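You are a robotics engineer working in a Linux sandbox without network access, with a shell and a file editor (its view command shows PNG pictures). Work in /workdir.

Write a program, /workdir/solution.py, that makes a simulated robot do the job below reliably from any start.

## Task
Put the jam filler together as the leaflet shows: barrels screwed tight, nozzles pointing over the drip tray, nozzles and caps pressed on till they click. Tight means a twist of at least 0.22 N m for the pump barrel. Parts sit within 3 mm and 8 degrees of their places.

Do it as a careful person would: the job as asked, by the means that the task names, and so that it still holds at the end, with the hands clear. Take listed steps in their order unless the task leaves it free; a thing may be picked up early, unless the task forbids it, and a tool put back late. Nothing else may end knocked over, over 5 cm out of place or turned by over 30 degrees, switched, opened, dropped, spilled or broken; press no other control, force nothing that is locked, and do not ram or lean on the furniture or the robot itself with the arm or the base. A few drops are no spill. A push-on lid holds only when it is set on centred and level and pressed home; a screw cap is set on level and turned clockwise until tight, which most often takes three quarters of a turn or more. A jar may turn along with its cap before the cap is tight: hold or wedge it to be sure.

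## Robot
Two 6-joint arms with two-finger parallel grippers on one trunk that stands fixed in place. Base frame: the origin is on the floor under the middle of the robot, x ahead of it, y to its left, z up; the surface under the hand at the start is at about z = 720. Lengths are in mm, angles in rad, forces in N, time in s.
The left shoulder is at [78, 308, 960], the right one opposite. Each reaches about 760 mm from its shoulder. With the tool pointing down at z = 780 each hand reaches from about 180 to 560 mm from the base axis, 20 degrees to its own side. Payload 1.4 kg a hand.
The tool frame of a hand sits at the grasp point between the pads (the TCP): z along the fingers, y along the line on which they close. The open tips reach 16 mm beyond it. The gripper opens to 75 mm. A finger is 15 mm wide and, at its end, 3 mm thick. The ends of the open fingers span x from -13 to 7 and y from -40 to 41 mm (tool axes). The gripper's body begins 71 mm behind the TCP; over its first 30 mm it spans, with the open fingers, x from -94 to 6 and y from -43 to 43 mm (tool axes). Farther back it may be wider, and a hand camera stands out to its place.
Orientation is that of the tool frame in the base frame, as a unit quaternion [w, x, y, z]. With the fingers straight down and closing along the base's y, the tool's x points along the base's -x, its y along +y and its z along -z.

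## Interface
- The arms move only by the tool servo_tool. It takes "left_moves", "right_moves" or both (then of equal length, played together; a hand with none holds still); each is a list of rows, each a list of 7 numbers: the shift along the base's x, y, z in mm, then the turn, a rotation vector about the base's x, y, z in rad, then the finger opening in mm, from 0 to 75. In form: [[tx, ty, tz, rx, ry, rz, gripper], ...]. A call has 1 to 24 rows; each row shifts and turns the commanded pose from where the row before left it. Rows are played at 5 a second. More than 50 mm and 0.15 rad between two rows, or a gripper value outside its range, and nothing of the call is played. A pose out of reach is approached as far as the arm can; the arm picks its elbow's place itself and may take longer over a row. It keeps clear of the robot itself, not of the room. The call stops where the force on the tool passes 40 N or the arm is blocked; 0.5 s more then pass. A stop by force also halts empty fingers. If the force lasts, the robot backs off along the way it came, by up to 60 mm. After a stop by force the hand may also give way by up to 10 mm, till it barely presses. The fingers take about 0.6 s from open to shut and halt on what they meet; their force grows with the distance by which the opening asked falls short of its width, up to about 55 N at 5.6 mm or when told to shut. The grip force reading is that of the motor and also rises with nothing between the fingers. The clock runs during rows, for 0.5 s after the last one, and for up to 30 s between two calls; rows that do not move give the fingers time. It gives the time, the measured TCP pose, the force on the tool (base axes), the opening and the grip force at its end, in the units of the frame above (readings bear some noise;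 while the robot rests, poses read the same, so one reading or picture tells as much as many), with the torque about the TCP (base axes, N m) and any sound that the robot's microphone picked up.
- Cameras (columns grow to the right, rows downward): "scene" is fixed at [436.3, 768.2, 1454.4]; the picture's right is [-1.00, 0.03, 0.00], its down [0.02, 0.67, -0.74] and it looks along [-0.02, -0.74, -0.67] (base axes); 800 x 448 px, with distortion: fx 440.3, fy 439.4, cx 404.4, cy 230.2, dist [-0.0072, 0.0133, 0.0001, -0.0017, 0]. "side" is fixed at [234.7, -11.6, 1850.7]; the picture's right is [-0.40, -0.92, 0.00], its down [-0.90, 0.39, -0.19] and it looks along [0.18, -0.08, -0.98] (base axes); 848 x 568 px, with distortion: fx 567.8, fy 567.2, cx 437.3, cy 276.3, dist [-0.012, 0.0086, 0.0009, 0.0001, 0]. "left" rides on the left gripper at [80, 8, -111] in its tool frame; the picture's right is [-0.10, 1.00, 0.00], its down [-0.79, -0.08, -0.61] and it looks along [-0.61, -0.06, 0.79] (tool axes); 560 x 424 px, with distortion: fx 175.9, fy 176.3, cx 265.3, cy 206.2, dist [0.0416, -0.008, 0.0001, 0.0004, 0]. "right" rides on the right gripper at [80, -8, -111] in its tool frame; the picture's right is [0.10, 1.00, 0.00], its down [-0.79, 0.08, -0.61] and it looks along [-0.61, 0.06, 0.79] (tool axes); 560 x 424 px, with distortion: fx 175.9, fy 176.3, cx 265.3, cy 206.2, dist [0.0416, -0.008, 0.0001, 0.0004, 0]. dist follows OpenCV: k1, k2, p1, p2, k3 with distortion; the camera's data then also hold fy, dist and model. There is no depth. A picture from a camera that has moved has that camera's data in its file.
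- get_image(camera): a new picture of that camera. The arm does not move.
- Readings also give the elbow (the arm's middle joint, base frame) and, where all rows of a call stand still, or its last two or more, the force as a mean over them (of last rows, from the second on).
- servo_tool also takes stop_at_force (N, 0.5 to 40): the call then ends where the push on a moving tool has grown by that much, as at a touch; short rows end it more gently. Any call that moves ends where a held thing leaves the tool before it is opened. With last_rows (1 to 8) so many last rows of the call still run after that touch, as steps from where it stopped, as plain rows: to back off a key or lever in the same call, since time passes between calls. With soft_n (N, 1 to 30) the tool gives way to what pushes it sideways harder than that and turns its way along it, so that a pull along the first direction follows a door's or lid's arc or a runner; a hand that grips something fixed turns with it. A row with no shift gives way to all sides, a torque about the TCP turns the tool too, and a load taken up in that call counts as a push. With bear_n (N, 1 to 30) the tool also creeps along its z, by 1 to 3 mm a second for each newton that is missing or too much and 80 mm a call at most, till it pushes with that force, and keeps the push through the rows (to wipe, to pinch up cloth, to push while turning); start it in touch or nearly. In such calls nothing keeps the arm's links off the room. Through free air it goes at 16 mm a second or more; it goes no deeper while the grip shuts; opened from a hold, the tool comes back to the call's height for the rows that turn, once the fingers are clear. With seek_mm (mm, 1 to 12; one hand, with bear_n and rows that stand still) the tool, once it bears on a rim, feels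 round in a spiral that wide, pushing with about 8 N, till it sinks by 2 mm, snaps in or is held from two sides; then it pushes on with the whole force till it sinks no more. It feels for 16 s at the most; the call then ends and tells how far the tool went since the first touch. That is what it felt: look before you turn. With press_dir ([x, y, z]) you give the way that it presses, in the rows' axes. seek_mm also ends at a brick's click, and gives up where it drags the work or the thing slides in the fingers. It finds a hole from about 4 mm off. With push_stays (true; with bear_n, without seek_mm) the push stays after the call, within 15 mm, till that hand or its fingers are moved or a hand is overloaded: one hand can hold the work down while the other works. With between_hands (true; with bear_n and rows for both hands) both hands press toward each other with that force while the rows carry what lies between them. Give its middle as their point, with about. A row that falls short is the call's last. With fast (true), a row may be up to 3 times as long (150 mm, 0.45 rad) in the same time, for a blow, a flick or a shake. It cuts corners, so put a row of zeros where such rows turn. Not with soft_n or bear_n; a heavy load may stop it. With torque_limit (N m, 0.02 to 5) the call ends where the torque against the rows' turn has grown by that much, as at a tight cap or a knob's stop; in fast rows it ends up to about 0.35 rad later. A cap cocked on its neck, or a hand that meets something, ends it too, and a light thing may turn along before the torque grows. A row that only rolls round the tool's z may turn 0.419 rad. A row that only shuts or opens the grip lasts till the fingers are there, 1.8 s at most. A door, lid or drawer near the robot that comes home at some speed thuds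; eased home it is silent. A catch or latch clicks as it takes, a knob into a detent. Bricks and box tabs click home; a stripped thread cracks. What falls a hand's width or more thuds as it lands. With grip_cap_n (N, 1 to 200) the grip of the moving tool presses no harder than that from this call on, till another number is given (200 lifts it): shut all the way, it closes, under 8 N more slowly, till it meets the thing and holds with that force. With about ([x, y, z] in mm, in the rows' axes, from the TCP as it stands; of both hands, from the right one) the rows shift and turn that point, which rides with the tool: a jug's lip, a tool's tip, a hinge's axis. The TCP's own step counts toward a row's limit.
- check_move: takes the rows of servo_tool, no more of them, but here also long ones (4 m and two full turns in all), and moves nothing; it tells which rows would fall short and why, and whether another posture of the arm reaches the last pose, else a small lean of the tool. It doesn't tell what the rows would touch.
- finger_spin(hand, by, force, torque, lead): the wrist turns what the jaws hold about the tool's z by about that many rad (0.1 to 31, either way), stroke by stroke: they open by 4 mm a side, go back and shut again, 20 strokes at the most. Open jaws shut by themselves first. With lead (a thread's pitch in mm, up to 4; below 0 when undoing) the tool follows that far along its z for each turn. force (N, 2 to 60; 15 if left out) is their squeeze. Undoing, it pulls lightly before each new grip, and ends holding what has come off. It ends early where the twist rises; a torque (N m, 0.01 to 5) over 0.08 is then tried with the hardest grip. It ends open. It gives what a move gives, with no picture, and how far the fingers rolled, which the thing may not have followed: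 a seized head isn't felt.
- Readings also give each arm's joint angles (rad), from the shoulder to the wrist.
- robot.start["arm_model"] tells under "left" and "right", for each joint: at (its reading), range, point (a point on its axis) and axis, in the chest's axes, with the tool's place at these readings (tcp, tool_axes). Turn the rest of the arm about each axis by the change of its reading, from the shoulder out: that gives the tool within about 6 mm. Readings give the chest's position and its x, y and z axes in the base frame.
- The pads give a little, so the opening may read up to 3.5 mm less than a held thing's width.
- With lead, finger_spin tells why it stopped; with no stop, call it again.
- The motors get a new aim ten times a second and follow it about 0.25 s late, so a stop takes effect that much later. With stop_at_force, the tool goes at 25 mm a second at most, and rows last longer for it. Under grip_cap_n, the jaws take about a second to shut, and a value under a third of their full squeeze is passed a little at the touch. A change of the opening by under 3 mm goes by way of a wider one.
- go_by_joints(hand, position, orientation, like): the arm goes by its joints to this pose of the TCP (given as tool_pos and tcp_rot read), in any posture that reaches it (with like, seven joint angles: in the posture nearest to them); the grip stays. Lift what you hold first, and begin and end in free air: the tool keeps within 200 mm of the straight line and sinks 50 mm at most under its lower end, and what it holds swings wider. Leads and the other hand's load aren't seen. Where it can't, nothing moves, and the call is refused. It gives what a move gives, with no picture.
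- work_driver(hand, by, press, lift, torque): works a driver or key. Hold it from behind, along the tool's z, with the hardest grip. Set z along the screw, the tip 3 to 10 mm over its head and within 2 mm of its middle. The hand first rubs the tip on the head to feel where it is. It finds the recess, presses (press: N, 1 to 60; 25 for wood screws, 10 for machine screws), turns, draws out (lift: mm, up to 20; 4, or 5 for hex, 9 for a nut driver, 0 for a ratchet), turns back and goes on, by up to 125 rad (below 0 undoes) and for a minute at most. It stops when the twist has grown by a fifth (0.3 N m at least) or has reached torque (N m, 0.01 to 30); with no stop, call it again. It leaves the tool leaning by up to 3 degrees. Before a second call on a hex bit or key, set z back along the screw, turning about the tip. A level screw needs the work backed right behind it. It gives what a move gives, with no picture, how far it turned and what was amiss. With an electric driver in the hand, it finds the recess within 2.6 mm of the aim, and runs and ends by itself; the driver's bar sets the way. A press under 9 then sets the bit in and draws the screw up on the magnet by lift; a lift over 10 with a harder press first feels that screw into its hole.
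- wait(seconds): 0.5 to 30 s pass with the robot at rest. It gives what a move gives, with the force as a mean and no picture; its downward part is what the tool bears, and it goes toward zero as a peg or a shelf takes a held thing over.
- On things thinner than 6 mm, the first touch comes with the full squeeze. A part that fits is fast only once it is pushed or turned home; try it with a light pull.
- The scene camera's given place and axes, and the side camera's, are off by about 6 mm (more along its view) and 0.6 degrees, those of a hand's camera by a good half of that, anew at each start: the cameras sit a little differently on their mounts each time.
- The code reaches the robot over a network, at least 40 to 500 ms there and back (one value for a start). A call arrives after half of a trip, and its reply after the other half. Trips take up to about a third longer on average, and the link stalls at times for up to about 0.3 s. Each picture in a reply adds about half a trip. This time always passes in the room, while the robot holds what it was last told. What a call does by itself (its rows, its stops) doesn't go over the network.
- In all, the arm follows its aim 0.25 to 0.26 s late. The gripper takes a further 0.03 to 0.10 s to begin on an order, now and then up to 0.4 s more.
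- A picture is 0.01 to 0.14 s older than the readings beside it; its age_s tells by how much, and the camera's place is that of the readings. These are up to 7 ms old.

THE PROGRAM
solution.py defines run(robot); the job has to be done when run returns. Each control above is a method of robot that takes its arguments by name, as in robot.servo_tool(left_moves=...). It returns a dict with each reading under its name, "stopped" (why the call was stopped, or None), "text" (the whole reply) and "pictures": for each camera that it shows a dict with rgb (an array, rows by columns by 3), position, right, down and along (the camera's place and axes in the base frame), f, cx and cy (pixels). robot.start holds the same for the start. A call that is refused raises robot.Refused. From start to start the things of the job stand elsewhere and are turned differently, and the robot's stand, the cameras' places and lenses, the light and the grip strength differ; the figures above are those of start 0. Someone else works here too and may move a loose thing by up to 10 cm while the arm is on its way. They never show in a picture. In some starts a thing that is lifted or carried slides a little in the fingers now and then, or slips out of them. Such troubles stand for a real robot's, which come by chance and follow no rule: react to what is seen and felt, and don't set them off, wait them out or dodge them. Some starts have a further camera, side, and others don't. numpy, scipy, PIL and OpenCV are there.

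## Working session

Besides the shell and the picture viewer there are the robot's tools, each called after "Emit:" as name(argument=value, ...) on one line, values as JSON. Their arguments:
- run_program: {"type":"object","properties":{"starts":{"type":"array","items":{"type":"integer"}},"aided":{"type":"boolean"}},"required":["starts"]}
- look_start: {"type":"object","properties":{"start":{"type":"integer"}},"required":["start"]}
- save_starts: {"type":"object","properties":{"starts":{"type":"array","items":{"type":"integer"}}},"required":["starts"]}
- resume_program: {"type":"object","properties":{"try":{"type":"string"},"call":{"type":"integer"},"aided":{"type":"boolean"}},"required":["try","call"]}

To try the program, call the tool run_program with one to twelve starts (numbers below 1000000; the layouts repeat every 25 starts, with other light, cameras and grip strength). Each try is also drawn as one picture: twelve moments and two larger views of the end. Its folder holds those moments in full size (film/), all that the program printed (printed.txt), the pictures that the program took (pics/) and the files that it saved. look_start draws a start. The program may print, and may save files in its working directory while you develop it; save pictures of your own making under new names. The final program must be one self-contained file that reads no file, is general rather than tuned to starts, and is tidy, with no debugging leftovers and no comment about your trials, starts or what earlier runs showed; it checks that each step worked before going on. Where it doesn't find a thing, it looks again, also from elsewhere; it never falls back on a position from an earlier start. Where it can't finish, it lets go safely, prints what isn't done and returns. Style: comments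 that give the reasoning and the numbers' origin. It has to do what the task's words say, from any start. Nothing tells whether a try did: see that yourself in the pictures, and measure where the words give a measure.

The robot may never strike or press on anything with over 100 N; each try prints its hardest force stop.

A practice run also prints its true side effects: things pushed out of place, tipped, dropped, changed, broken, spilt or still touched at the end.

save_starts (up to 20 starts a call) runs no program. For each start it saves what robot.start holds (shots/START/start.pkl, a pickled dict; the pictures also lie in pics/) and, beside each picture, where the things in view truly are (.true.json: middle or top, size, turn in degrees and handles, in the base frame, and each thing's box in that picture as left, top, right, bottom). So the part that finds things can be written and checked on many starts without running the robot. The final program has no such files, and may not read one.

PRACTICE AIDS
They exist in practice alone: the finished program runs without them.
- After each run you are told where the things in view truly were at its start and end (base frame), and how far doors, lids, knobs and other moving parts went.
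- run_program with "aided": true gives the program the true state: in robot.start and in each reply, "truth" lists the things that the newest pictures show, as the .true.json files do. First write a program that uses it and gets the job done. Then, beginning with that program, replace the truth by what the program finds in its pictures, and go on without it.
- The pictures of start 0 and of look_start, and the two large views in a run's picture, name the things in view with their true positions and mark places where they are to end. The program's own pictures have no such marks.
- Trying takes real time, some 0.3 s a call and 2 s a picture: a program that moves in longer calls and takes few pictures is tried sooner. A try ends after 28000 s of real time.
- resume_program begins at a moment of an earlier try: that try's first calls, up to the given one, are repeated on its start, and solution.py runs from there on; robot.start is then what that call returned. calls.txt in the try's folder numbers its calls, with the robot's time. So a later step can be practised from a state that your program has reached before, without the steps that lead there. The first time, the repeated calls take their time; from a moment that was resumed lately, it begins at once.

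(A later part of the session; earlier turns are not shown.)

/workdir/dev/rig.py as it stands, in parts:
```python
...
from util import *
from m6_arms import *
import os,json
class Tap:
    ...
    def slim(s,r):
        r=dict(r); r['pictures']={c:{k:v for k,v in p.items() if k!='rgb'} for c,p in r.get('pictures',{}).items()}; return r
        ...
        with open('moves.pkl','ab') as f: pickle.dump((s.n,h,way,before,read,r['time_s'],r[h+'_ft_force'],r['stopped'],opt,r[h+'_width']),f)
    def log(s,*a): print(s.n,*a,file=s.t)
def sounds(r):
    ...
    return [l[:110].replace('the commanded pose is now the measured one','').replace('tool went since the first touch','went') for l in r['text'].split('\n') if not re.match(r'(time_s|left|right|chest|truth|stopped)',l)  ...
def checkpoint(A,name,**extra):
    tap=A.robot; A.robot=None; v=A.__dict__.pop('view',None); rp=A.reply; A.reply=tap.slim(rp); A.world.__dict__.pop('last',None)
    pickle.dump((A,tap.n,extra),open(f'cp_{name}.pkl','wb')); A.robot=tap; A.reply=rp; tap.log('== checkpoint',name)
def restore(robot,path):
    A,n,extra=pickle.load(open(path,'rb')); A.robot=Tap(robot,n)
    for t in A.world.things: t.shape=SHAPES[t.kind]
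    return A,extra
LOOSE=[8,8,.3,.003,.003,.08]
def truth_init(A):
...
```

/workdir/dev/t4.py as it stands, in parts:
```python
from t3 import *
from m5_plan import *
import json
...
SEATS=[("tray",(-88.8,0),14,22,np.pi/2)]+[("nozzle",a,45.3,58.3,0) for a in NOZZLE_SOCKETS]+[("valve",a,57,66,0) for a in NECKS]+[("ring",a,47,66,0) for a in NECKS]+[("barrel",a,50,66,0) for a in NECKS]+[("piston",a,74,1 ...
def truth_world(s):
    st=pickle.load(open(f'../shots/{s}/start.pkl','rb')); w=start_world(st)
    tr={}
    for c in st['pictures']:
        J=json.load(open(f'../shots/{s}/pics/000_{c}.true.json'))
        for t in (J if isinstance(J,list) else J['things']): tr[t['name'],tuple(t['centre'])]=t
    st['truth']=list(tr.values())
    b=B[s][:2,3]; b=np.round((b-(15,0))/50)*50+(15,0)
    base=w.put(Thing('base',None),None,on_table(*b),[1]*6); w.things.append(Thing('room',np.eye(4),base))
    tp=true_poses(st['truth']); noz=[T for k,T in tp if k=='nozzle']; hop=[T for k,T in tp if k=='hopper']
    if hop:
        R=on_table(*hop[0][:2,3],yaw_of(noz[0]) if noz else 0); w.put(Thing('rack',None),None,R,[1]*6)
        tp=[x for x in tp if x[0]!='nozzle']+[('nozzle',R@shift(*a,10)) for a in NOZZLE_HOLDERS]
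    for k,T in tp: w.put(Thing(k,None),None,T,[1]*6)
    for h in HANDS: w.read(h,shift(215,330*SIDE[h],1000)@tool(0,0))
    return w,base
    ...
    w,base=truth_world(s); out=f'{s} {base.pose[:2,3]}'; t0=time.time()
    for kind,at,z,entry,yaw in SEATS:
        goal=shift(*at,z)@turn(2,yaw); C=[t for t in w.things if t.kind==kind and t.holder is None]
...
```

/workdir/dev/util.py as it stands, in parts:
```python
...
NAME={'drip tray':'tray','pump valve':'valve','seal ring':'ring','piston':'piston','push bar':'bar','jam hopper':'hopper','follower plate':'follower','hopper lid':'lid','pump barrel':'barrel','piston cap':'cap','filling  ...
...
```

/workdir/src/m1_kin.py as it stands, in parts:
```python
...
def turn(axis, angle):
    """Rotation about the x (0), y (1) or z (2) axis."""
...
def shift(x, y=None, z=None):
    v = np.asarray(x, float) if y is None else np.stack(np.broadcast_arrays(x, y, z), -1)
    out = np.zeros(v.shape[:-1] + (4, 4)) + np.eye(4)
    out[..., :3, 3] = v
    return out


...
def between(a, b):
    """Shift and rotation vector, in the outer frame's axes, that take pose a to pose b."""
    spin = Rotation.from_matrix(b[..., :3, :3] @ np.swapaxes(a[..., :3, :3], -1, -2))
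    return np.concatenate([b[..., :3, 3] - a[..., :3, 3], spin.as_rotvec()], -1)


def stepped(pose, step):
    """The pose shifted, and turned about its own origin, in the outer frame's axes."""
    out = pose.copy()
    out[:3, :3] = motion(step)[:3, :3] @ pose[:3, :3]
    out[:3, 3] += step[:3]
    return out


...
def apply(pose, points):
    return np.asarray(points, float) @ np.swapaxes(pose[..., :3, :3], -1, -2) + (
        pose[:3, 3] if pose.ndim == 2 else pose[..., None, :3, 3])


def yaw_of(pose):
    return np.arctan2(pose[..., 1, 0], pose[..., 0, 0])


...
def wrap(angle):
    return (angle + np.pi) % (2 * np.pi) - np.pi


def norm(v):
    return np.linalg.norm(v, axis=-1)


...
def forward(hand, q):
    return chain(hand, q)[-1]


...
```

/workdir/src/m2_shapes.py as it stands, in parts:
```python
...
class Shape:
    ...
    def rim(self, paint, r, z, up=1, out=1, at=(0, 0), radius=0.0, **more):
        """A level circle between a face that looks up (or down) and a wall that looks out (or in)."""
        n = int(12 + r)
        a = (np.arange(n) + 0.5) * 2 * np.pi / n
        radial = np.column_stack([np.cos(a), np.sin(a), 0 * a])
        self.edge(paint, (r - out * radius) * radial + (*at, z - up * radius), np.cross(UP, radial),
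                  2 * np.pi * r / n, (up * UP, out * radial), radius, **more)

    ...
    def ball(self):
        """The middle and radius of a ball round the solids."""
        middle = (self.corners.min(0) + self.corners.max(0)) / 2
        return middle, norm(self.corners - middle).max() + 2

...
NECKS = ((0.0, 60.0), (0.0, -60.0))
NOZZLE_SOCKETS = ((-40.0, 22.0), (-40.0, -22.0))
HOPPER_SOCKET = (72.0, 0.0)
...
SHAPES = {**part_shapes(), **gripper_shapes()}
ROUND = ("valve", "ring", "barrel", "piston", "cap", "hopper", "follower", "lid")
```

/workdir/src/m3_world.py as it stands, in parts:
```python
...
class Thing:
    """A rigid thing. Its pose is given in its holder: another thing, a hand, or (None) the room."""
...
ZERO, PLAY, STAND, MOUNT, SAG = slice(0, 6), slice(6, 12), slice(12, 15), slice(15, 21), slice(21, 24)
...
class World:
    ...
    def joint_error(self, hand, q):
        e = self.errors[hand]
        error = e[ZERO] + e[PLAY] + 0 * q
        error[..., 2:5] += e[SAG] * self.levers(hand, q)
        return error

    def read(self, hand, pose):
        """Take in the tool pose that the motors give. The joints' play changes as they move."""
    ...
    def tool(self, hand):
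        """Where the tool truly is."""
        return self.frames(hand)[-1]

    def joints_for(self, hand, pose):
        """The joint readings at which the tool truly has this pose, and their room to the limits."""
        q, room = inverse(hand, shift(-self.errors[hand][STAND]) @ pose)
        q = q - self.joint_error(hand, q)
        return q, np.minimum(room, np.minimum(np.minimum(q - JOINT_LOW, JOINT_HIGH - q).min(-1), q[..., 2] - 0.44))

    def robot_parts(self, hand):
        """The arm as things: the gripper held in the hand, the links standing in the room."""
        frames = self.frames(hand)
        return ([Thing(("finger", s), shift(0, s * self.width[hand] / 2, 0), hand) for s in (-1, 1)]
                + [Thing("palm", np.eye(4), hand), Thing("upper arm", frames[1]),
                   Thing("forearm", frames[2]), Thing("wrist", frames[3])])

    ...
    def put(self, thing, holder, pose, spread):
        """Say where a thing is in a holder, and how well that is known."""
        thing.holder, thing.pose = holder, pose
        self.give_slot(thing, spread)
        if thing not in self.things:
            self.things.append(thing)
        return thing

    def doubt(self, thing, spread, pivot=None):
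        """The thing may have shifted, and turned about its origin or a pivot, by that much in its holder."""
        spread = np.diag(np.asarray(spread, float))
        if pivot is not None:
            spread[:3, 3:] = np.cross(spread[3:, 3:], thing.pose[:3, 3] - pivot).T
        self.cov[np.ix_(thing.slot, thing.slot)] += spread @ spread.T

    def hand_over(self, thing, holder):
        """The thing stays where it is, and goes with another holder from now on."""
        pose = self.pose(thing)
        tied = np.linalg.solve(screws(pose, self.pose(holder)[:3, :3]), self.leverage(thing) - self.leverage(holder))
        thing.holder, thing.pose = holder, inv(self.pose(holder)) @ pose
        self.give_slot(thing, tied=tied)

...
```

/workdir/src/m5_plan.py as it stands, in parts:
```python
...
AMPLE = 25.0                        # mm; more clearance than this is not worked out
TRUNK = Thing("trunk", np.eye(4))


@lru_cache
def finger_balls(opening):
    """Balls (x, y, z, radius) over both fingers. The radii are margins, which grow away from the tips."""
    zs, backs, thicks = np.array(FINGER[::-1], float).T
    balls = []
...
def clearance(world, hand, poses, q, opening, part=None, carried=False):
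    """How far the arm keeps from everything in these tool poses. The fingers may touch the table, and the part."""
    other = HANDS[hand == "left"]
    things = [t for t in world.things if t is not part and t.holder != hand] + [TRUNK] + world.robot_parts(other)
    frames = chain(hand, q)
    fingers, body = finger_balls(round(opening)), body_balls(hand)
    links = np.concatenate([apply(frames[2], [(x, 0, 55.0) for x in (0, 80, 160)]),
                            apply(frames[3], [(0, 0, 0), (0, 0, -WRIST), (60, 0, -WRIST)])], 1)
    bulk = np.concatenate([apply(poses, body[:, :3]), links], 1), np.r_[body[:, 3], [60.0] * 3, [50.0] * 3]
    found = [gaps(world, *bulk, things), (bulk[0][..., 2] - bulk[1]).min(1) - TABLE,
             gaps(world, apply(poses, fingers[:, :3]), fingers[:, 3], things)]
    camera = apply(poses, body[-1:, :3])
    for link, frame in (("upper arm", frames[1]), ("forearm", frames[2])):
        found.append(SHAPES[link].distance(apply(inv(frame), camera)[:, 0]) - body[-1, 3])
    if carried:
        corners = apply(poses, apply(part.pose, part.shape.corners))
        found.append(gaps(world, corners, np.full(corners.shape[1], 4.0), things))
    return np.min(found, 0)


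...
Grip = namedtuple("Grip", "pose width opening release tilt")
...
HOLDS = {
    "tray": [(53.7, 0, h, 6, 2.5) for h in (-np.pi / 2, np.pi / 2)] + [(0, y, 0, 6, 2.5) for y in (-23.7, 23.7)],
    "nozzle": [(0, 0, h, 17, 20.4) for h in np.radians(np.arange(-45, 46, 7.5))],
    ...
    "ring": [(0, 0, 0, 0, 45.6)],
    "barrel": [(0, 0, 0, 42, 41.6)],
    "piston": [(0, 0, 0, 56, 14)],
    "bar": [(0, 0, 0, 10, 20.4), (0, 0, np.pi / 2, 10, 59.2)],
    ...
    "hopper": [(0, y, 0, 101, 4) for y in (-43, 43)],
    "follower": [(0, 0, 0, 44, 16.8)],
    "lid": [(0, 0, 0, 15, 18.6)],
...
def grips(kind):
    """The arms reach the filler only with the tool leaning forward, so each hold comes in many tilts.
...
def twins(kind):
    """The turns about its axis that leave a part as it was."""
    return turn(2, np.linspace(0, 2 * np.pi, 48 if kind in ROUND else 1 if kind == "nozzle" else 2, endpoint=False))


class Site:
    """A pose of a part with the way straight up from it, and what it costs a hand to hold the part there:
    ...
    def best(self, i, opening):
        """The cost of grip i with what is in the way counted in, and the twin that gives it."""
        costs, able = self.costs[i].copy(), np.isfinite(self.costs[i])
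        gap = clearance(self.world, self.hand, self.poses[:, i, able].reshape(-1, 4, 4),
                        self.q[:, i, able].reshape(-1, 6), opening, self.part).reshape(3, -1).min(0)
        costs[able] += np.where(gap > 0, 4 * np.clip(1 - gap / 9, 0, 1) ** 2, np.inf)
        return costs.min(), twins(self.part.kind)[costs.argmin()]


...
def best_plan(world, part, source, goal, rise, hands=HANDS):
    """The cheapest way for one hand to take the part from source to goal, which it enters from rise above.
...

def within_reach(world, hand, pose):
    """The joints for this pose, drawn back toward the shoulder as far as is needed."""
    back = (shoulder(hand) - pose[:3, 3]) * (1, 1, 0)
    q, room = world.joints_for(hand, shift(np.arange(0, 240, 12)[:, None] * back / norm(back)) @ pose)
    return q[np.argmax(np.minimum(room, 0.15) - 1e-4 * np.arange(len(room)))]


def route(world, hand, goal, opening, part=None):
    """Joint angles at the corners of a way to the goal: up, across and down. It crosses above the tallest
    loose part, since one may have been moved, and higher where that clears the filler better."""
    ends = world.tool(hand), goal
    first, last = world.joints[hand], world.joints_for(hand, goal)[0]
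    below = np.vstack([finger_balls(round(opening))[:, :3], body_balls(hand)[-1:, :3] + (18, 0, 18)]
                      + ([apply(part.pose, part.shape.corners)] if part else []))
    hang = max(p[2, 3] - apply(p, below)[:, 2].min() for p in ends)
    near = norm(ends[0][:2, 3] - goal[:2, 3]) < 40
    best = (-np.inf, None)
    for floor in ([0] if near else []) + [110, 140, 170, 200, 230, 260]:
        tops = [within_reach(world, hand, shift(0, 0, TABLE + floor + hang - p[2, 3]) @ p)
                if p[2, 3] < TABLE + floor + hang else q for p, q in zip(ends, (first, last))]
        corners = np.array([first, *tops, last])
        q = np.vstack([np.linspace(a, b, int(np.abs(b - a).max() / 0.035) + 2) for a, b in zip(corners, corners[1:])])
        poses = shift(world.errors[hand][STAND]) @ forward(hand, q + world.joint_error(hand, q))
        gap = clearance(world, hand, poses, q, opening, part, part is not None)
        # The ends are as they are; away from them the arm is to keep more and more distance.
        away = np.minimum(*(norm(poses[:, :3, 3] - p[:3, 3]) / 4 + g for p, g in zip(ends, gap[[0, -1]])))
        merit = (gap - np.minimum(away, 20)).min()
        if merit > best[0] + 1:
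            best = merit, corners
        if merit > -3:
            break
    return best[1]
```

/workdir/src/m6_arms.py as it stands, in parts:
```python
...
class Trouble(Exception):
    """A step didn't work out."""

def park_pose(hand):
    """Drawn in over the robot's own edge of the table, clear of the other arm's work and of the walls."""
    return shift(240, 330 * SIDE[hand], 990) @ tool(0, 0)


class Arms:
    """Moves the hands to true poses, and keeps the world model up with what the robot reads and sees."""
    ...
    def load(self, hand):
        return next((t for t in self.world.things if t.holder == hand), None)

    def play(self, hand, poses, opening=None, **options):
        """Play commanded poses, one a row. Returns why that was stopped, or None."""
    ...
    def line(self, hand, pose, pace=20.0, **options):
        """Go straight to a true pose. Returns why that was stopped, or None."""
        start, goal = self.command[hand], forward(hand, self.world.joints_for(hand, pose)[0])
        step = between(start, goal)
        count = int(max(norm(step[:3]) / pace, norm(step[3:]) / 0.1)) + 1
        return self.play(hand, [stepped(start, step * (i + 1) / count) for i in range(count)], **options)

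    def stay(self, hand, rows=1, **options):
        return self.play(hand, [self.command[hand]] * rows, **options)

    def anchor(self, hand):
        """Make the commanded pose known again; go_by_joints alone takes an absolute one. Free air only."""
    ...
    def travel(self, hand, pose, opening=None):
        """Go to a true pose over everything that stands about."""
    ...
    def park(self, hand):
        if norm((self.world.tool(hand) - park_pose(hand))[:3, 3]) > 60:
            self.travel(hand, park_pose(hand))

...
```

```bash
cd /workdir; python - <<'E'
s=open('src/m6_arms.py').read()
a=s.index('    def stay(self')
s=s[:a]+'''    def home_in(self, hand, pose, points, tolerance, trim=np.zeros(6)):
        """Bring these points of the tool to where the pose has them. Friction leaves the joints 2 to 4 mm
        short, so the command goes beyond the pose by a trim, which is returned. Adding more than half of
        the miss each time makes the joints hunt."""
        for _ in range(8):
            self.go(hand, stepped(pose, trim), pace=6)
            now = self.world.tool(hand)
            miss = apply(pose, points) - apply(now, points)
            if norm(miss * (1, 1, 0.5)).max() < tolerance:
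                break
            spin = 0.45 * between(now, pose)[3:]
            lever = pose[:3, :3] @ np.mean(points, 0)
            trim = np.clip(trim + np.r_[0.45 * miss.mean(0) - np.cross(spin, lever), spin], -TRIM, TRIM)
        self.robot.log("    home", _ + 1, miss.round(1).tolist(), trim[:3])  #DEV
        return trim

    def go(self, hand, pose, **options):
        """Go straight to a true pose, where nothing should stop the hand."""
        stopped = self.line(hand, pose, **options)
        if stopped:
            raise Trouble(f"the {hand} hand was stopped: {stopped}")

    def rise(self, hand, height, **options):
        """Go straight up, and back toward the shoulder where the arm is too short for that."""
        pose = shift(0, 0, height) @ self.world.tool(hand)
        self.go(hand, self.world.pose_at(hand, within_reach(self.world, hand, pose, 0.02)), **options)
        self.anchor(hand)

'''+s[a:]
s=s.replace('''def park_pose(hand):''','''TRIM = np.array([7.0] * 3 + [0.05] * 3)       # twice the most that friction keeps the tool from its command


def park_pose(hand):''')
s=s.replace('''        start, goal = self.command[hand], forward(hand, self.world.joints_for(hand, pose)[0])
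''','''        q, room = self.world.joints_for(hand, pose)
        if room < -0.12:
            raise Trouble(f"the {hand} hand can't reach there")
        start, goal = self.command[hand], forward(hand, q)
''')
open('src/m6_arms.py','w').write(s)
s=open('src/m3_world.py').read()
s=s.replace('''    def joints_for(self''','''    def pose_at(self, hand, q):
        """Where the tool truly is at these joint readings."""
        return shift(self.errors[hand][STAND]) @ forward(hand, q + self.joint_error(hand, q))

    def joints_for(self''')
open('src/m3_world.py','w').write(s)
s=open('src/m5_plan.py').read()
s=s.replace("def within_reach(world, hand, pose):","def within_reach(world, hand, pose, spare=0.15):").replace("np.minimum(room, 0.15) - 1e-4","np.minimum(room, spare) - 1e-4").replace("np.arange(0, 240, 12)","np.arange(0, 240, 4)")
s=s.replace("poses = shift(world.errors[hand][STAND]) @ forward(hand, q + world.joint_error(hand, q))","poses = world.pose_at(hand, q)")
s=s.replace('"barrel": [(0, 0, 0, 42, 41.6)]','"barrel": [(0, 0, 0, 42, 41.5)]')
open('src/m5_plan.py','w').write(s)
E
cat > src/m8_job.py <<'E'
from m7_sight import *  #DEV


# --------------------------------------------------------------------------
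# The job
# --------------------------------------------------------------------------

# A step of the leaflet: the part, its place on the base, and the heights of its foot over the table
# when it sits, when it first meets what it goes into, and when it is let go.
Step = namedtuple("Step", "kind at seat entry free")
STEPS = ([Step("tray", (-89.0, 0.0), 11, 17, 11)]
         + [Step("nozzle", at, 46, 59, 46) for at in NOZZLE_SOCKETS]
         + [Step("valve", at, 44.5, 66, 57) for at in NECKS]     # lower down the fingers would wedge in the neck
         + [Step("ring", at, 44.5, 66, 46.5) for at in NECKS]
         + [Step("barrel", at, 52.5, 66, 61.5) for at in NECKS]
         + [Step("piston", at, 66.5, 122.5, 68) for at in NECKS]
         + [Step("bar", (0.0, 0.0), 141, 164.5, 142)]
         + [Step("cap", at, 149, 164.5, 149) for at in NECKS]
         + [Step("hopper", HOPPER_SOCKET, 45, 64, 46), Step("follower", HOPPER_SOCKET, 85, 163, 100),
            Step("lid", HOPPER_SOCKET, 156, 163, 156)])
CLICKS = ("nozzle", "cap")
ROD_TIP = (0.0, 0.0, 98.0)
DOWNWARD = [0, 0, -1]
FULL_GRIP = 200


class Job:
    def __init__(self, robot):
        self.arms = Arms(robot)
        self.world, self.sight = self.arms.world, Sight(self.arms)
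        self.fitted = {}            # step: the part that sits there

    # ---- where things belong

    def seated(self, kind, at=None):
        return [part for step, part in self.fitted.items() if step.kind == kind and at in (None, step.at)]

    def place(self, step, height):
        """The part's pose in the base's frame with its foot at this height. Pistons and hopper have play,
        so what goes onto them is aimed at them as they stand."""
        if step.kind in ("bar", "cap"):
            tips = [apply(p.pose, ROD_TIP) for p in self.seated("piston", step.at if step.kind == "cap" else None)]
            along = tips[0] - tips[-1]
            return shift(*np.mean(tips, 0)[:2], height) @ turn(2, np.arctan2(along[1], along[0]))
        if step.kind in ("follower", "lid"):
            hopper = self.seated("hopper")[0].pose
            return shift(*apply(hopper, (0, 0, height - hopper[2, 3]))[:2], height)
        return shift(*step.at, height) @ turn(2, np.pi / 2 if step.kind == "tray" else 0)

    def goal(self, step, height):
        return self.world.pose(self.sight.base) @ self.place(step, height)

    def on_base(self, part):
        return inv(self.world.pose(self.sight.base)) @ self.world.pose(part)

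    def report(self, tag, step, part):  #DEV
        T = self.on_base(part); d = between(self.place(step, T[2, 3]), T); r = self.arms.reply; h = part.holder  #DEV
        self.arms.robot.log(f"  {tag} t{r['time_s']:.0f} off{d[:2]} z{T[2, 3]:.1f} lean{np.degrees(T[:2, 2])}" + ("" if part.kind in ROUND else f" yaw{np.degrees(wrap(2 * d[5]) / 2):.1f}"), self.sight.tell(part), f"F{r[h + '_ft_force']} w{r[h + '_width']}" if h in HANDS else "", r.get("heard", ""), "|", self.arms.robot.true(part.kind, self.world.pose(part)))  #DEV

    # ---- taking up

    def take(self, part, plan):
        arms, world, hand, grip = self.arms, self.world, plan.hand, plan.grip

        def above(height):
            return shift(0, 0, height) @ world.pose(part) @ plan.take @ grip.pose

        arms.park(other_hand(hand))
        arms.travel(hand, above(50), grip.opening)
        self.sight.confirm(hand, part)
        arms.go(hand, above(16))
        self.sight.confirm(hand, part)
        arms.home_in(hand, above(0), [FINGERTIPS], 1.6)
        arms.stay(hand, opening=0, grip_cap_n=FULL_GRIP)
        # The pads give, so the opening reads up to 3.5 mm less than the part's width.
        if not max(grip.width - 4, 0.8) < world.width[hand] < grip.width + 3:
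            self.let_go(hand, part, grip.opening)
            raise Trouble(f"the {part.kind} wasn't gripped as meant")
        # The pads have centred the part and turned it parallel to themselves; the rest of its pose is as it was.
        meant, found = inv(grip.pose), inv(world.tool(hand)) @ world.pose(part) @ plan.take
        held = apply(grip.pose, FINGERTIPS)
        pivot = apply(found, held) * (1, 0, 1)
        pose = turn(1, between(meant, found)[4]) @ meant
        world.put(part, hand, shift(pivot - apply(pose, held)) @ pose, np.zeros(6))
        world.doubt(part, [1, 0.4, 1, 0.02, 0.03, 0.02], pivot)
        arms.rise(hand, 45)
        self.sight.check_hold(hand, part)

    def let_go(self, hand, part, opening):
        self.arms.stay(hand, opening=min(opening, 75))
        if part.holder == hand:
            self.world.hand_over(part, None)
        self.arms.rise(hand, 45)

    # ---- setting in

    def bring(self, step, part, hand, grip):
        """Carry the part over its place. Returns which of its twins is to be set in."""
        held = Grip(inv(part.pose), *grip[1:])
        site = Site(self.world, hand, part, self.goal(step, step.free), self.headroom(step), [held])
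        cost, twin = site.best(0, grip.release)
        if not np.isfinite(cost):
            raise Trouble(f"the {part.kind} can't be set in as it is held")
        self.arms.travel(hand, self.goal(step, step.entry + 22) @ twin @ inv(part.pose))
        self.sight.check_hold(hand, part)
        return twin

    @staticmethod
    def headroom(step):
        return max(step.entry + 22 - step.free, 35)

    def enter(self, step, part, hand, twin):
        """Get the part past the rim. All fits have about a millimetre of play, so the aim has to be better
        than that. If it catches, back off and aim anew; every other time, feel round for the hole as well.
        Returns the command's trim."""
        arms, world = self.arms, self.world

        def aim(height):
            return self.goal(step, height) @ twin @ inv(part.pose)

        def sunk():
            return step.entry - self.on_base(part)[2, 3]

        ends = [(-60.0, 0, 0), (60.0, 0, 0)] if step.kind == "bar" else [(0.0, 0, 0)]
        deep = min(8, step.entry - step.free + 3)
        for attempt in range(6):
            arms.go(hand, aim(step.entry + 8), pace=8)
            arms.anchor(hand)
            self.sight.check_hold(hand, part)
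            trim = arms.home_in(hand, aim(step.entry + 3.5), apply(part.pose, ends), 1.5)
            self.sight.check_hold(hand, part)
            trim = arms.home_in(hand, aim(step.entry + 2.5), apply(part.pose, ends), 0.7, trim)
            self.report("aimed", step, part)  #DEV
            arms.go(hand, stepped(aim(step.entry - deep), trim), pace=3)
            self.report("pushed", step, part)  #DEV
            heard = arms.reply.get("heard", "")
            # A rim that holds the part up bends the arm, which the motors read as 2 mm of way.
            if sunk() < 3.5 and attempt % 2:
                arms.stay(hand, 3, bear_n=4, seek_mm=4, press_dir=DOWNWARD)
                heard += arms.reply.get("heard", "")
                trim = np.zeros(6)
                self.report("sought", step, part)  #DEV
            self.sight.touched(part)
            if sunk() > 3.5 or "snap" in heard:
                return trim, heard
            for piston in self.seated("piston") if step.kind in ("bar", "cap") else ():
                world.doubt(piston, [0.5, 0.5, 0, 0.01, 0.01, 0])
        raise Trouble(f"the {part.kind} doesn't go in")

    def press(self, step, part, hand):
        """Press the part down till it clicks."""
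        for force in (14, 20, 28):
            self.arms.stay(hand, 8, bear_n=force, press_dir=DOWNWARD)
            self.report(f"pressed {force}", step, part)  #DEV
            if "snap" in self.arms.reply.get("heard", ""):
                return
        raise Trouble(f"the {part.kind} doesn't click")

    def set_in(self, step, part, hand, grip):
        arms, world = self.arms, self.world
        twin = self.bring(step, part, hand, grip)
        self.arms.robot.checkpoint(self, f"{STEPS.index(step)}a", step=step, part=part, hand=hand, grip=grip, twin=twin)  #DEV
        trim, heard = self.enter(step, part, hand, twin)
        if step.kind in CLICKS:
            if "snap" not in heard:
                self.press(step, part, hand)
        elif step.free < step.entry - 8:
            arms.line(hand, stepped(self.goal(step, step.free - 1) @ twin @ inv(part.pose), trim), pace=5, stop_at_force=9)
            self.report("lowered", step, part)  #DEV
        # The hand is to rest where it is, or it would spring aside as it opens.
        arms.line(hand, world.tool(hand))
        if step.kind == "barrel":
            self.sight.check_hold(hand, part)
            self.report("on neck", step, part)  #DEV
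            self.screw(step, part, hand, grip)
        else:
            arms.stay(hand, opening=grip.release)
        world.put(part, self.sight.base, self.place(step, step.seat) @ twin, [1, 1, 1.5, 0.02, 0.02, 0.03])
        self.sight.touched()
        arms.rise(hand, 40)
        self.sight.look(hand)
        self.report("left", step, part)  #DEV
        self.fitted[step] = part

    # ---- screwing

    def stroke_plan(self, step, part, hand):
        """The grip with which this hand can turn the barrel farthest in one stroke, and the headings
        at which the stroke begins and ends."""
        ways, best = grips("barrel"), (-np.inf, None, 0, 0)
        site = Site(self.world, hand, part, self.goal(step, step.seat), 12, ways)
        headings = wrap(yaw_of(twins("barrel")))
        order = np.argsort(headings)
        for i, grip in enumerate(ways):
            free = site.costs[i] < 2.4
            if free.any():
                free[free] = clearance(self.world, hand, site.poses[0, i, free], site.q[0, i, free], grip.opening, part) > 3
                for run in np.split(order, np.flatnonzero(~free[order])):
                    run = headings[run[free[run]]]
                    if len(run) > 3:
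                        middle, half = (run[0] + run[-1]) / 2, min((run[-1] - run[0]) / 2, 1.2)
                        best = max(best, (2 * half - abs(grip.tilt), grip, middle + half, middle - half), key=lambda b: b[0])
        if best[1] is None:
            raise Trouble("no room to turn the barrel")
        return best[1:]

    def screw(self, step, part, hand, held):
        """Turn the barrel down, stroke by stroke. The arms reach it only leaning, so the whole hand swings
        round its axis. It is tight when the twist stops two strokes running."""
        arms, world = self.arms, self.world
        grip, first, last = self.stroke_plan(step, part, hand)

        def at(heading):
            # 2 mm deeper in the pads than for carrying, lest its corners wedge it out at their edge
            return self.goal(step, part.pose[2, 3]) @ turn(2, heading) @ shift(2, 0, 0) @ grip.pose

        def heading():
            return yaw_of(inv(self.goal(step, 0)) @ world.tool(hand) @ inv(grip.pose))

        def swing(to, **options):
            angles = np.linspace(heading(), to, int(abs(to - heading()) / 0.12) + 2)[1:]
            return arms.play(hand, [forward(hand, world.joints_for(hand, at(a))[0]) for a in angles], **options)

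        arms.stay(hand, opening=held.opening)
        world.put(part, self.sight.base, self.place(step, step.free), [0.3, 0.3, 1, 0.005, 0.005, 0])
        stops = 0
        for _ in range(int(30 / (first - last)) + 4):       # the thread has three turns; allow for half as much again
            arms.go(hand, at(heading()))
            if swing(first):
                raise Trouble("the hand was stopped beside the barrel")
            arms.anchor(hand)
            world.doubt(part, [0, 0, 1.2, 0, 0, 0])
            self.sight.touched()
            self.sight.confirm(hand, part)
            arms.go(hand, at(first))
            # The pads slip at about 0.4 N m under 22 N, which spares the thread and doesn't turn the base along.
            arms.stay(hand, 3, opening=0, grip_cap_n=22)
            stopped = swing(last, torque_limit=0.26)
            self.report(f"stroke {np.degrees(first - heading()):.0f} M{arms.reply[hand + '_torque'][2]} {(stopped or '')[30:70]}", step, part)  #DEV
            arms.stay(hand, opening=grip.opening)
            stops = stops + 1 if stopped and part.pose[2, 3] < step.seat + 2.5 else 0
            if stops == 2:
                return
        raise Trouble("the barrel doesn't get tight")

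    # ---- the whole

    def fit_part(self, step):
        world = self.world
        loose = [t for t in world.things if t.kind == step.kind and t not in self.fitted.values()]
        plans = [(best_plan(world, t, world.pose(t), self.goal(step, step.free), self.headroom(step)), t) for t in loose]
        plan, part = min(plans, key=lambda p: p[0].cost)
        self.arms.robot.log(f"### {STEPS.index(step)} {step.kind} {plan.hand} tilt {np.degrees(plan.grip.tilt):.0f} cost {plan.cost:.1f} at", world.pose(part)[:3, 3])  #DEV
        self.take(part, plan)
        self.set_in(step, part, plan.hand, plan.grip)
E
cat > src/m7_sight.py <<'E'
from m6_arms import *  #DEV


# --------------------------------------------------------------------------
# Keeping track of things
# --------------------------------------------------------------------------

class Sight:
    def __init__(self, arms):
        self.arms, self.world = arms, arms.world
        self.base, self.seen = None, {}

    def tell(self, part):  #DEV
        return "part %.0f/%.2f base %.0f/%.2f" % (*self.seen.get(part, (0, 0)), *self.seen.get(self.base, (0, 0)))  #DEV

    def look(self, camera):
        self.seen = self.arms.look(camera)

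    def touched(self, held=None):
        """After a touch the base, which stands loose, may have slid, and so may a part in the fingers."""
        self.world.doubt(self.base, [0.7, 0.7, 0, 0, 0, 0.005])
        if held:
            self.world.doubt(held, [0.7, 0.2, 0.7, 0.01, 0.03, 0.01], FINGERTIPS)

    def confirm(self, hand, part):
        if part.holder is None:
            self.world.doubt(part, [1, 1, 0, 0, 0, 0.01])
        self.look(hand)
        if self.seen.get(part, (0, 0))[1] < 0.55: self.arms.robot.log("  LOW", part.kind, self.tell(part))  #DEV

    def check_hold(self, hand, part):
        self.world.doubt(part, [0.2, 0.05, 0.2, 0.002, 0.01, 0.002], FINGERTIPS)
        self.look(hand)
        if self.seen.get(part, (0, 0))[1] < 0.55: self.arms.robot.log("  LOW held", part.kind, self.tell(part))  #DEV
E
python - <<'E'
s=open('/workdir/src/m5_plan.py').read()
s=s.replace('''TRUNK = Thing("trunk", np.eye(4))
''','''TRUNK = Thing("trunk", np.eye(4))
FINGERTIPS = np.array([0.0, 0.0, 10.0])         # the middle of the pads' ends, in the tool's frame


def other_hand(hand):
    return HANDS[hand == "left"]
''').replace('''    other = HANDS[hand == "left"]
    things = [t for t in world.things if t is not part and t.holder != hand] + [TRUNK] + world.robot_parts(other)''','''    things = [t for t in world.things if t is not part and t.holder != hand]
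    things += [TRUNK] + world.robot_parts(other_hand(hand))''')
s=s.replace('''        costs, able = self.costs[i].copy(), np.isfinite(self.costs[i])
''','''        costs, able = self.costs[i].copy(), np.isfinite(self.costs[i])
        if not able.any():
            return np.inf, None
''')
open('/workdir/src/m5_plan.py','w').write(s)
s=open('/workdir/dev/rig.py').read()
s=s.replace("from m6_arms import *","from m8_job import *")
a=s.index("def checkpoint(A"); b=s.index("LOOSE=")
s=s[:a]+'''def restore(robot,path):
    job,n,extra=pickle.load(open(path,'rb')); job.arms.robot=Tap(robot,n)
    for t in job.world.things: t.shape=SHAPES[t.kind]
    return job,extra
'''+s[b:]
s=s.replace("    def log(s,*a)",'''    def checkpoint(s,job,name,**extra):
        A=job.arms; A.robot=None; A.__dict__.pop('view',None); rp=A.reply; A.reply=s.slim(rp); A.world.__dict__.pop('last',None)
        pickle.dump((job,s.n,extra),open(f'cp_{name}.pkl','wb')); A.robot=s; A.reply=rp; s.log('== cp',name)
    def true(s,kind,T):
        mid=apply(T,SHAPES[kind].ball[0]); C=[t for t in s.truth or [] if NAME[t['name']]==kind and norm(np.array(t['centre'])-mid)<30]
        if not C: return ''
        t=min(C,key=lambda t:norm(np.array(t['centre'])-mid)); return f"d{(np.array(t['centre'])-mid)[:2]} z{t['foot_top_z'][0]-720:.0f} tilt{t['tilt']}"
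    def log(s,*a)''')
open('/workdir/dev/rig.py','w').write(s)
E
cat > solution.py <<'E'
import sys; sys.path[:0]=['/workdir/src','/workdir/dev']
from rig import *
def run(robot):
    job=Job(Tap(robot)); job.sight.base=truth_init(job.arms)
    for i,step in enumerate(STEPS):
        job.arms.robot.checkpoint(job,f'{i}')
        try: job.fit_part(step)
        except Trouble as t: job.arms.robot.log('TROUBLE',t); return
E
```

```text
(no output)
```

Emit:
run_program(starts=[0], aided=true)

```text
start 0: the program crashed; ended at 28 s after 17 calls; force stops 0; side effects: none; picture: runs/015_start0/film.png
truly, at the start (base frame, mm): drip tray middle [428.0, -446.0, 729.0], turned 161.0 degrees; pump valve middle [651.0, 127.0, 730.0], turned 143.0 degrees; seal ring middle [562.0, 221.0, 724.0], turned 20.0 degrees; piston middle [477.0, 92.0, 769.0], turned -19.0 degrees; pump valve middle [653.0, 61.0, 730.0], turned 76.0 degrees; seal ring middle [642.0, 222.0, 724.0], turned -45.0 degrees; piston middle [580.0, 140.0, 769.0], turned 22.0 degrees; push bar middle [349.0, -51.0, 732.0], turned -97.0 degrees; jam hopper middle [643.0, -284.0, 787.0], turned -77.0 degrees; follower plate middle [419.0, -278.0, 750.0], turned 171.0 degrees; hopper lid middle [578.0, 357.0, 736.0], turned -137.0 degrees; pump barrel middle [674.0, -129.0, 755.0], turned -10.0 degrees; piston cap middle [410.0, 259.0, 731.0], turned -8.0 degrees; filling nozzle middle [531.0, -253.0, 747.0], turned -77.0 degrees; pump barrel middle [347.0, 246.0, 755.0], turned -29.0 degrees; piston cap middle [340.0, -274.0, 731.0], turned 107.0 degrees
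truly, at the end (base frame, mm): drip tray middle [428.0, -446.0, 729.0], turned 161.0 degrees; pump valve middle [651.0, 127.0, 730.0], turned 143.0 degrees; seal ring middle [562.0, 221.0, 724.0], turned 20.0 degrees; piston middle [477.0, 92.0, 769.0], turned -19.0 degrees; pump valve middle [653.0, 61.0, 730.0], turned 76.0 degrees; seal ring middle [642.0, 222.0, 724.0], turned -45.0 degrees; piston middle [580.0, 140.0, 769.0], turned 22.0 degrees; push bar middle [349.0, -51.0, 732.0], turned -97.0 degrees; jam hopper middle [643.0, -284.0, 787.0], turned -77.0 degrees; follower plate middle [419.0, -278.0, 750.0], turned 171.0 degrees; hopper lid middle [578.0, 357.0, 736.0], turned -137.0 degrees; pump barrel middle [674.0, -129.0, 755.0], turned -10.0 degrees; piston cap middle [410.0, 259.0, 731.0], turned -8.0 degrees; filling nozzle middle [531.0, -253.0, 747.0], turned -77.0 degrees; pump barrel middle [347.0, 246.0, 755.0], turned -29.0 degrees; piston cap middle [340.0, -274.0, 731.0], turned 107.0 degrees
Traceback (most recent call last):
  File "solution.py", line 7, in run
    try: job.fit_part(step)
         ~~~~~~~~~~~~^^^^^^
  File "/workdir/src/m8_job.py", line 253, in fit_part
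    self.arms.robot.log(f"### {STEPS.index(step)} {step.kind} {plan.hand} tilt {np.degrees(plan.grip.tilt):.0f} cost {plan.cost:.1f} at", world.pose(part)[:3, 3])  #DEV
                                                                                           ^^^^^^^^^^^^^^
AttributeError: 'NoneType' object has no attribute 'tilt'
```

```bash
cd /workdir; sed -i 's/"tray": \[(53.7, 0, h, 6, 2.5) for h in (-np.pi \/ 2, np.pi \/ 2)\] + \[(0, y, 0, 6, 2.5)/"tray": [(53.7, 0, h, 9, 2.5) for h in (-np.pi \/ 2, np.pi \/ 2)] + [(0, y, 0, 9, 2.5)/' src/m5_plan.py; sed -i 's/Step("tray", (-89.0, 0.0), 11, 17, 11)/Step("tray", (-89.0, 0.0), 11, 17, 12)/' src/m8_job.py
python - <<'E'
s=open('dev/t4.py').read()
s=s.replace("from m5_plan import *","from m8_job import *")
a=s.index("SEATS="); b=s.index("def truth_world"); s=s[:a]+s[b:]
a=s.index("    for kind,at,z,entry,yaw in SEATS")
s=s[:a]+'''    for st in STEPS:
        kind=st.kind; pl=lambda z: shift(*st.at,z)@turn(2,np.pi/2*(kind in('tray','bar'))); C=[t for t in w.things if t.kind==kind and t.holder is None]
        if not C: w.put(Thing(kind,None),base,pl(st.seat),[1]*6); out+=f' {kind[:3]}?'; continue
        P=[(best_plan(w,t,w.pose(t),base.pose@pl(st.free),Job.headroom(st)),t) for t in C]; p,t=min(P,key=lambda x:x[0].cost)
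        out+=f' {kind[:3]}'+(f'{p.hand[0].upper()}{np.degrees(p.grip.tilt):.0f}/{p.cost:.0f}' if np.isfinite(p.cost) else 'XXX%s'%w.pose(t)[:2,3].round())
        t.holder,t.pose=base,pl(st.seat)
    print(out,f'[{time.time()-t0:.0f}s]',flush=True)
'''
open('dev/t4.py','w').write(s)
E
cd dev; export OMP_NUM_THREADS=1 OPENBLAS_NUM_THREADS=1; python t4.py 0 22 8 | cut -c1-330
```

```text
0 [515. -50.] traR0/3 nozR30/2 nozR35/3 valL45/7 valL50/7 rinL20/5 rinL35/6 barL20/0 barR40/1 pisL25/5 pisL40/5 barR25/1 capL25/2 capR15/2 hopR35/1 folR40/1 lidL45/2 [18s]
22 [565.  50.] traR10/3 nozR30/2 nozR35/3 valL20/5 valL30/5 rinL20/5 rinL30/5 barL30/1 barL55/2 pisL25/5 pisL50/6 barL35/1 capL25/2 capR35/2 hopR55/2 folR55/6 lidL45/2 [12s]
8 [515.  50.] traR5/3 nozR30/2 nozR35/3 valL10/5 valL20/5 rinL10/5 rinL20/5 barL10/0 barL25/0 pisL25/5 pisL55/6 barL25/1 capL15/2 capL30/2 hopR45/2 folR50/3 lidL35/1 [16s]
```

```bash
cd /workdir; sed -i 's/"piston": \[(0, 0, 0, 56, 14)\]/"piston": [(0, 0, 0, 58, 14)]/' src/m5_plan.py; sed -i 's/Step("piston", at, 66.5, 122.5, 68)/Step("piston", at, 66.5, 122.5, 70)/' src/m8_job.py
```

```text
(no output)
```

Emit:
run_program(starts=[0], aided=true)

```text
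start 0: the program ran to its end; ended at 741 s after 523 calls; force stops 0; side effects: none; picture: runs/016_start0/film.png
truly, at the start (base frame, mm): drip tray middle [428.0, -446.0, 729.0], turned 161.0 degrees; pump valve middle [651.0, 127.0, 730.0], turned 143.0 degrees; seal ring middle [562.0, 221.0, 724.0], turned 20.0 degrees; piston middle [477.0, 92.0, 769.0], turned -19.0 degrees; pump valve middle [653.0, 61.0, 730.0], turned 76.0 degrees; seal ring middle [642.0, 222.0, 724.0], turned -45.0 degrees; piston middle [580.0, 140.0, 769.0], turned 22.0 degrees; push bar middle [349.0, -51.0, 732.0], turned -97.0 degrees; jam hopper middle [643.0, -284.0, 787.0], turned -77.0 degrees; follower plate middle [419.0, -278.0, 750.0], turned 171.0 degrees; hopper lid middle [578.0, 357.0, 736.0], turned -137.0 degrees; pump barrel middle [674.0, -129.0, 755.0], turned -10.0 degrees; piston cap middle [410.0, 259.0, 731.0], turned -8.0 degrees; filling nozzle middle [531.0, -253.0, 747.0], turned -77.0 degrees; pump barrel middle [347.0, 246.0, 755.0], turned -29.0 degrees; piston cap middle [340.0, -274.0, 731.0], turned 107.0 degrees
truly, at the end (base frame, mm): drip tray middle [424.0, -51.0, 740.0], turned -90.0 degrees; pump valve middle [514.0, -110.0, 775.0], turned 166.0 degrees; seal ring middle [515.0, 10.0, 769.0], turned -8.0 degrees; piston middle [515.0, 10.0, 836.0], turned -38.0 degrees; pump valve middle [516.0, 10.0, 775.0], turned 68.0 degrees; seal ring middle [515.0, -111.0, 769.0], turned -83.0 degrees; piston middle [515.0, -110.0, 836.0], turned 7.0 degrees; push bar middle [350.0, -50.0, 732.0], turned -97.0 degrees; jam hopper middle [643.0, -284.0, 787.0], turned -77.0 degrees; follower plate middle [419.0, -278.0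, 750.0], turned 171.0 degrees; hopper lid middle [578.0, 357.0, 736.0], turned -137.0 degrees; pump barrel middle [515.0, -110.0, 808.0], turned -16.0 degrees; piston cap middle [410.0, 259.0, 731.0], turned -8.0 degrees; filling nozzle middle [448.0, -72.0, 784.0], turned -90.0 degrees; pump barrel middle [515.0, 10.0, 808.0], turned -60.0 degrees; piston cap middle [340.0, -274.0, 731.0], turned 107.0 degrees
```

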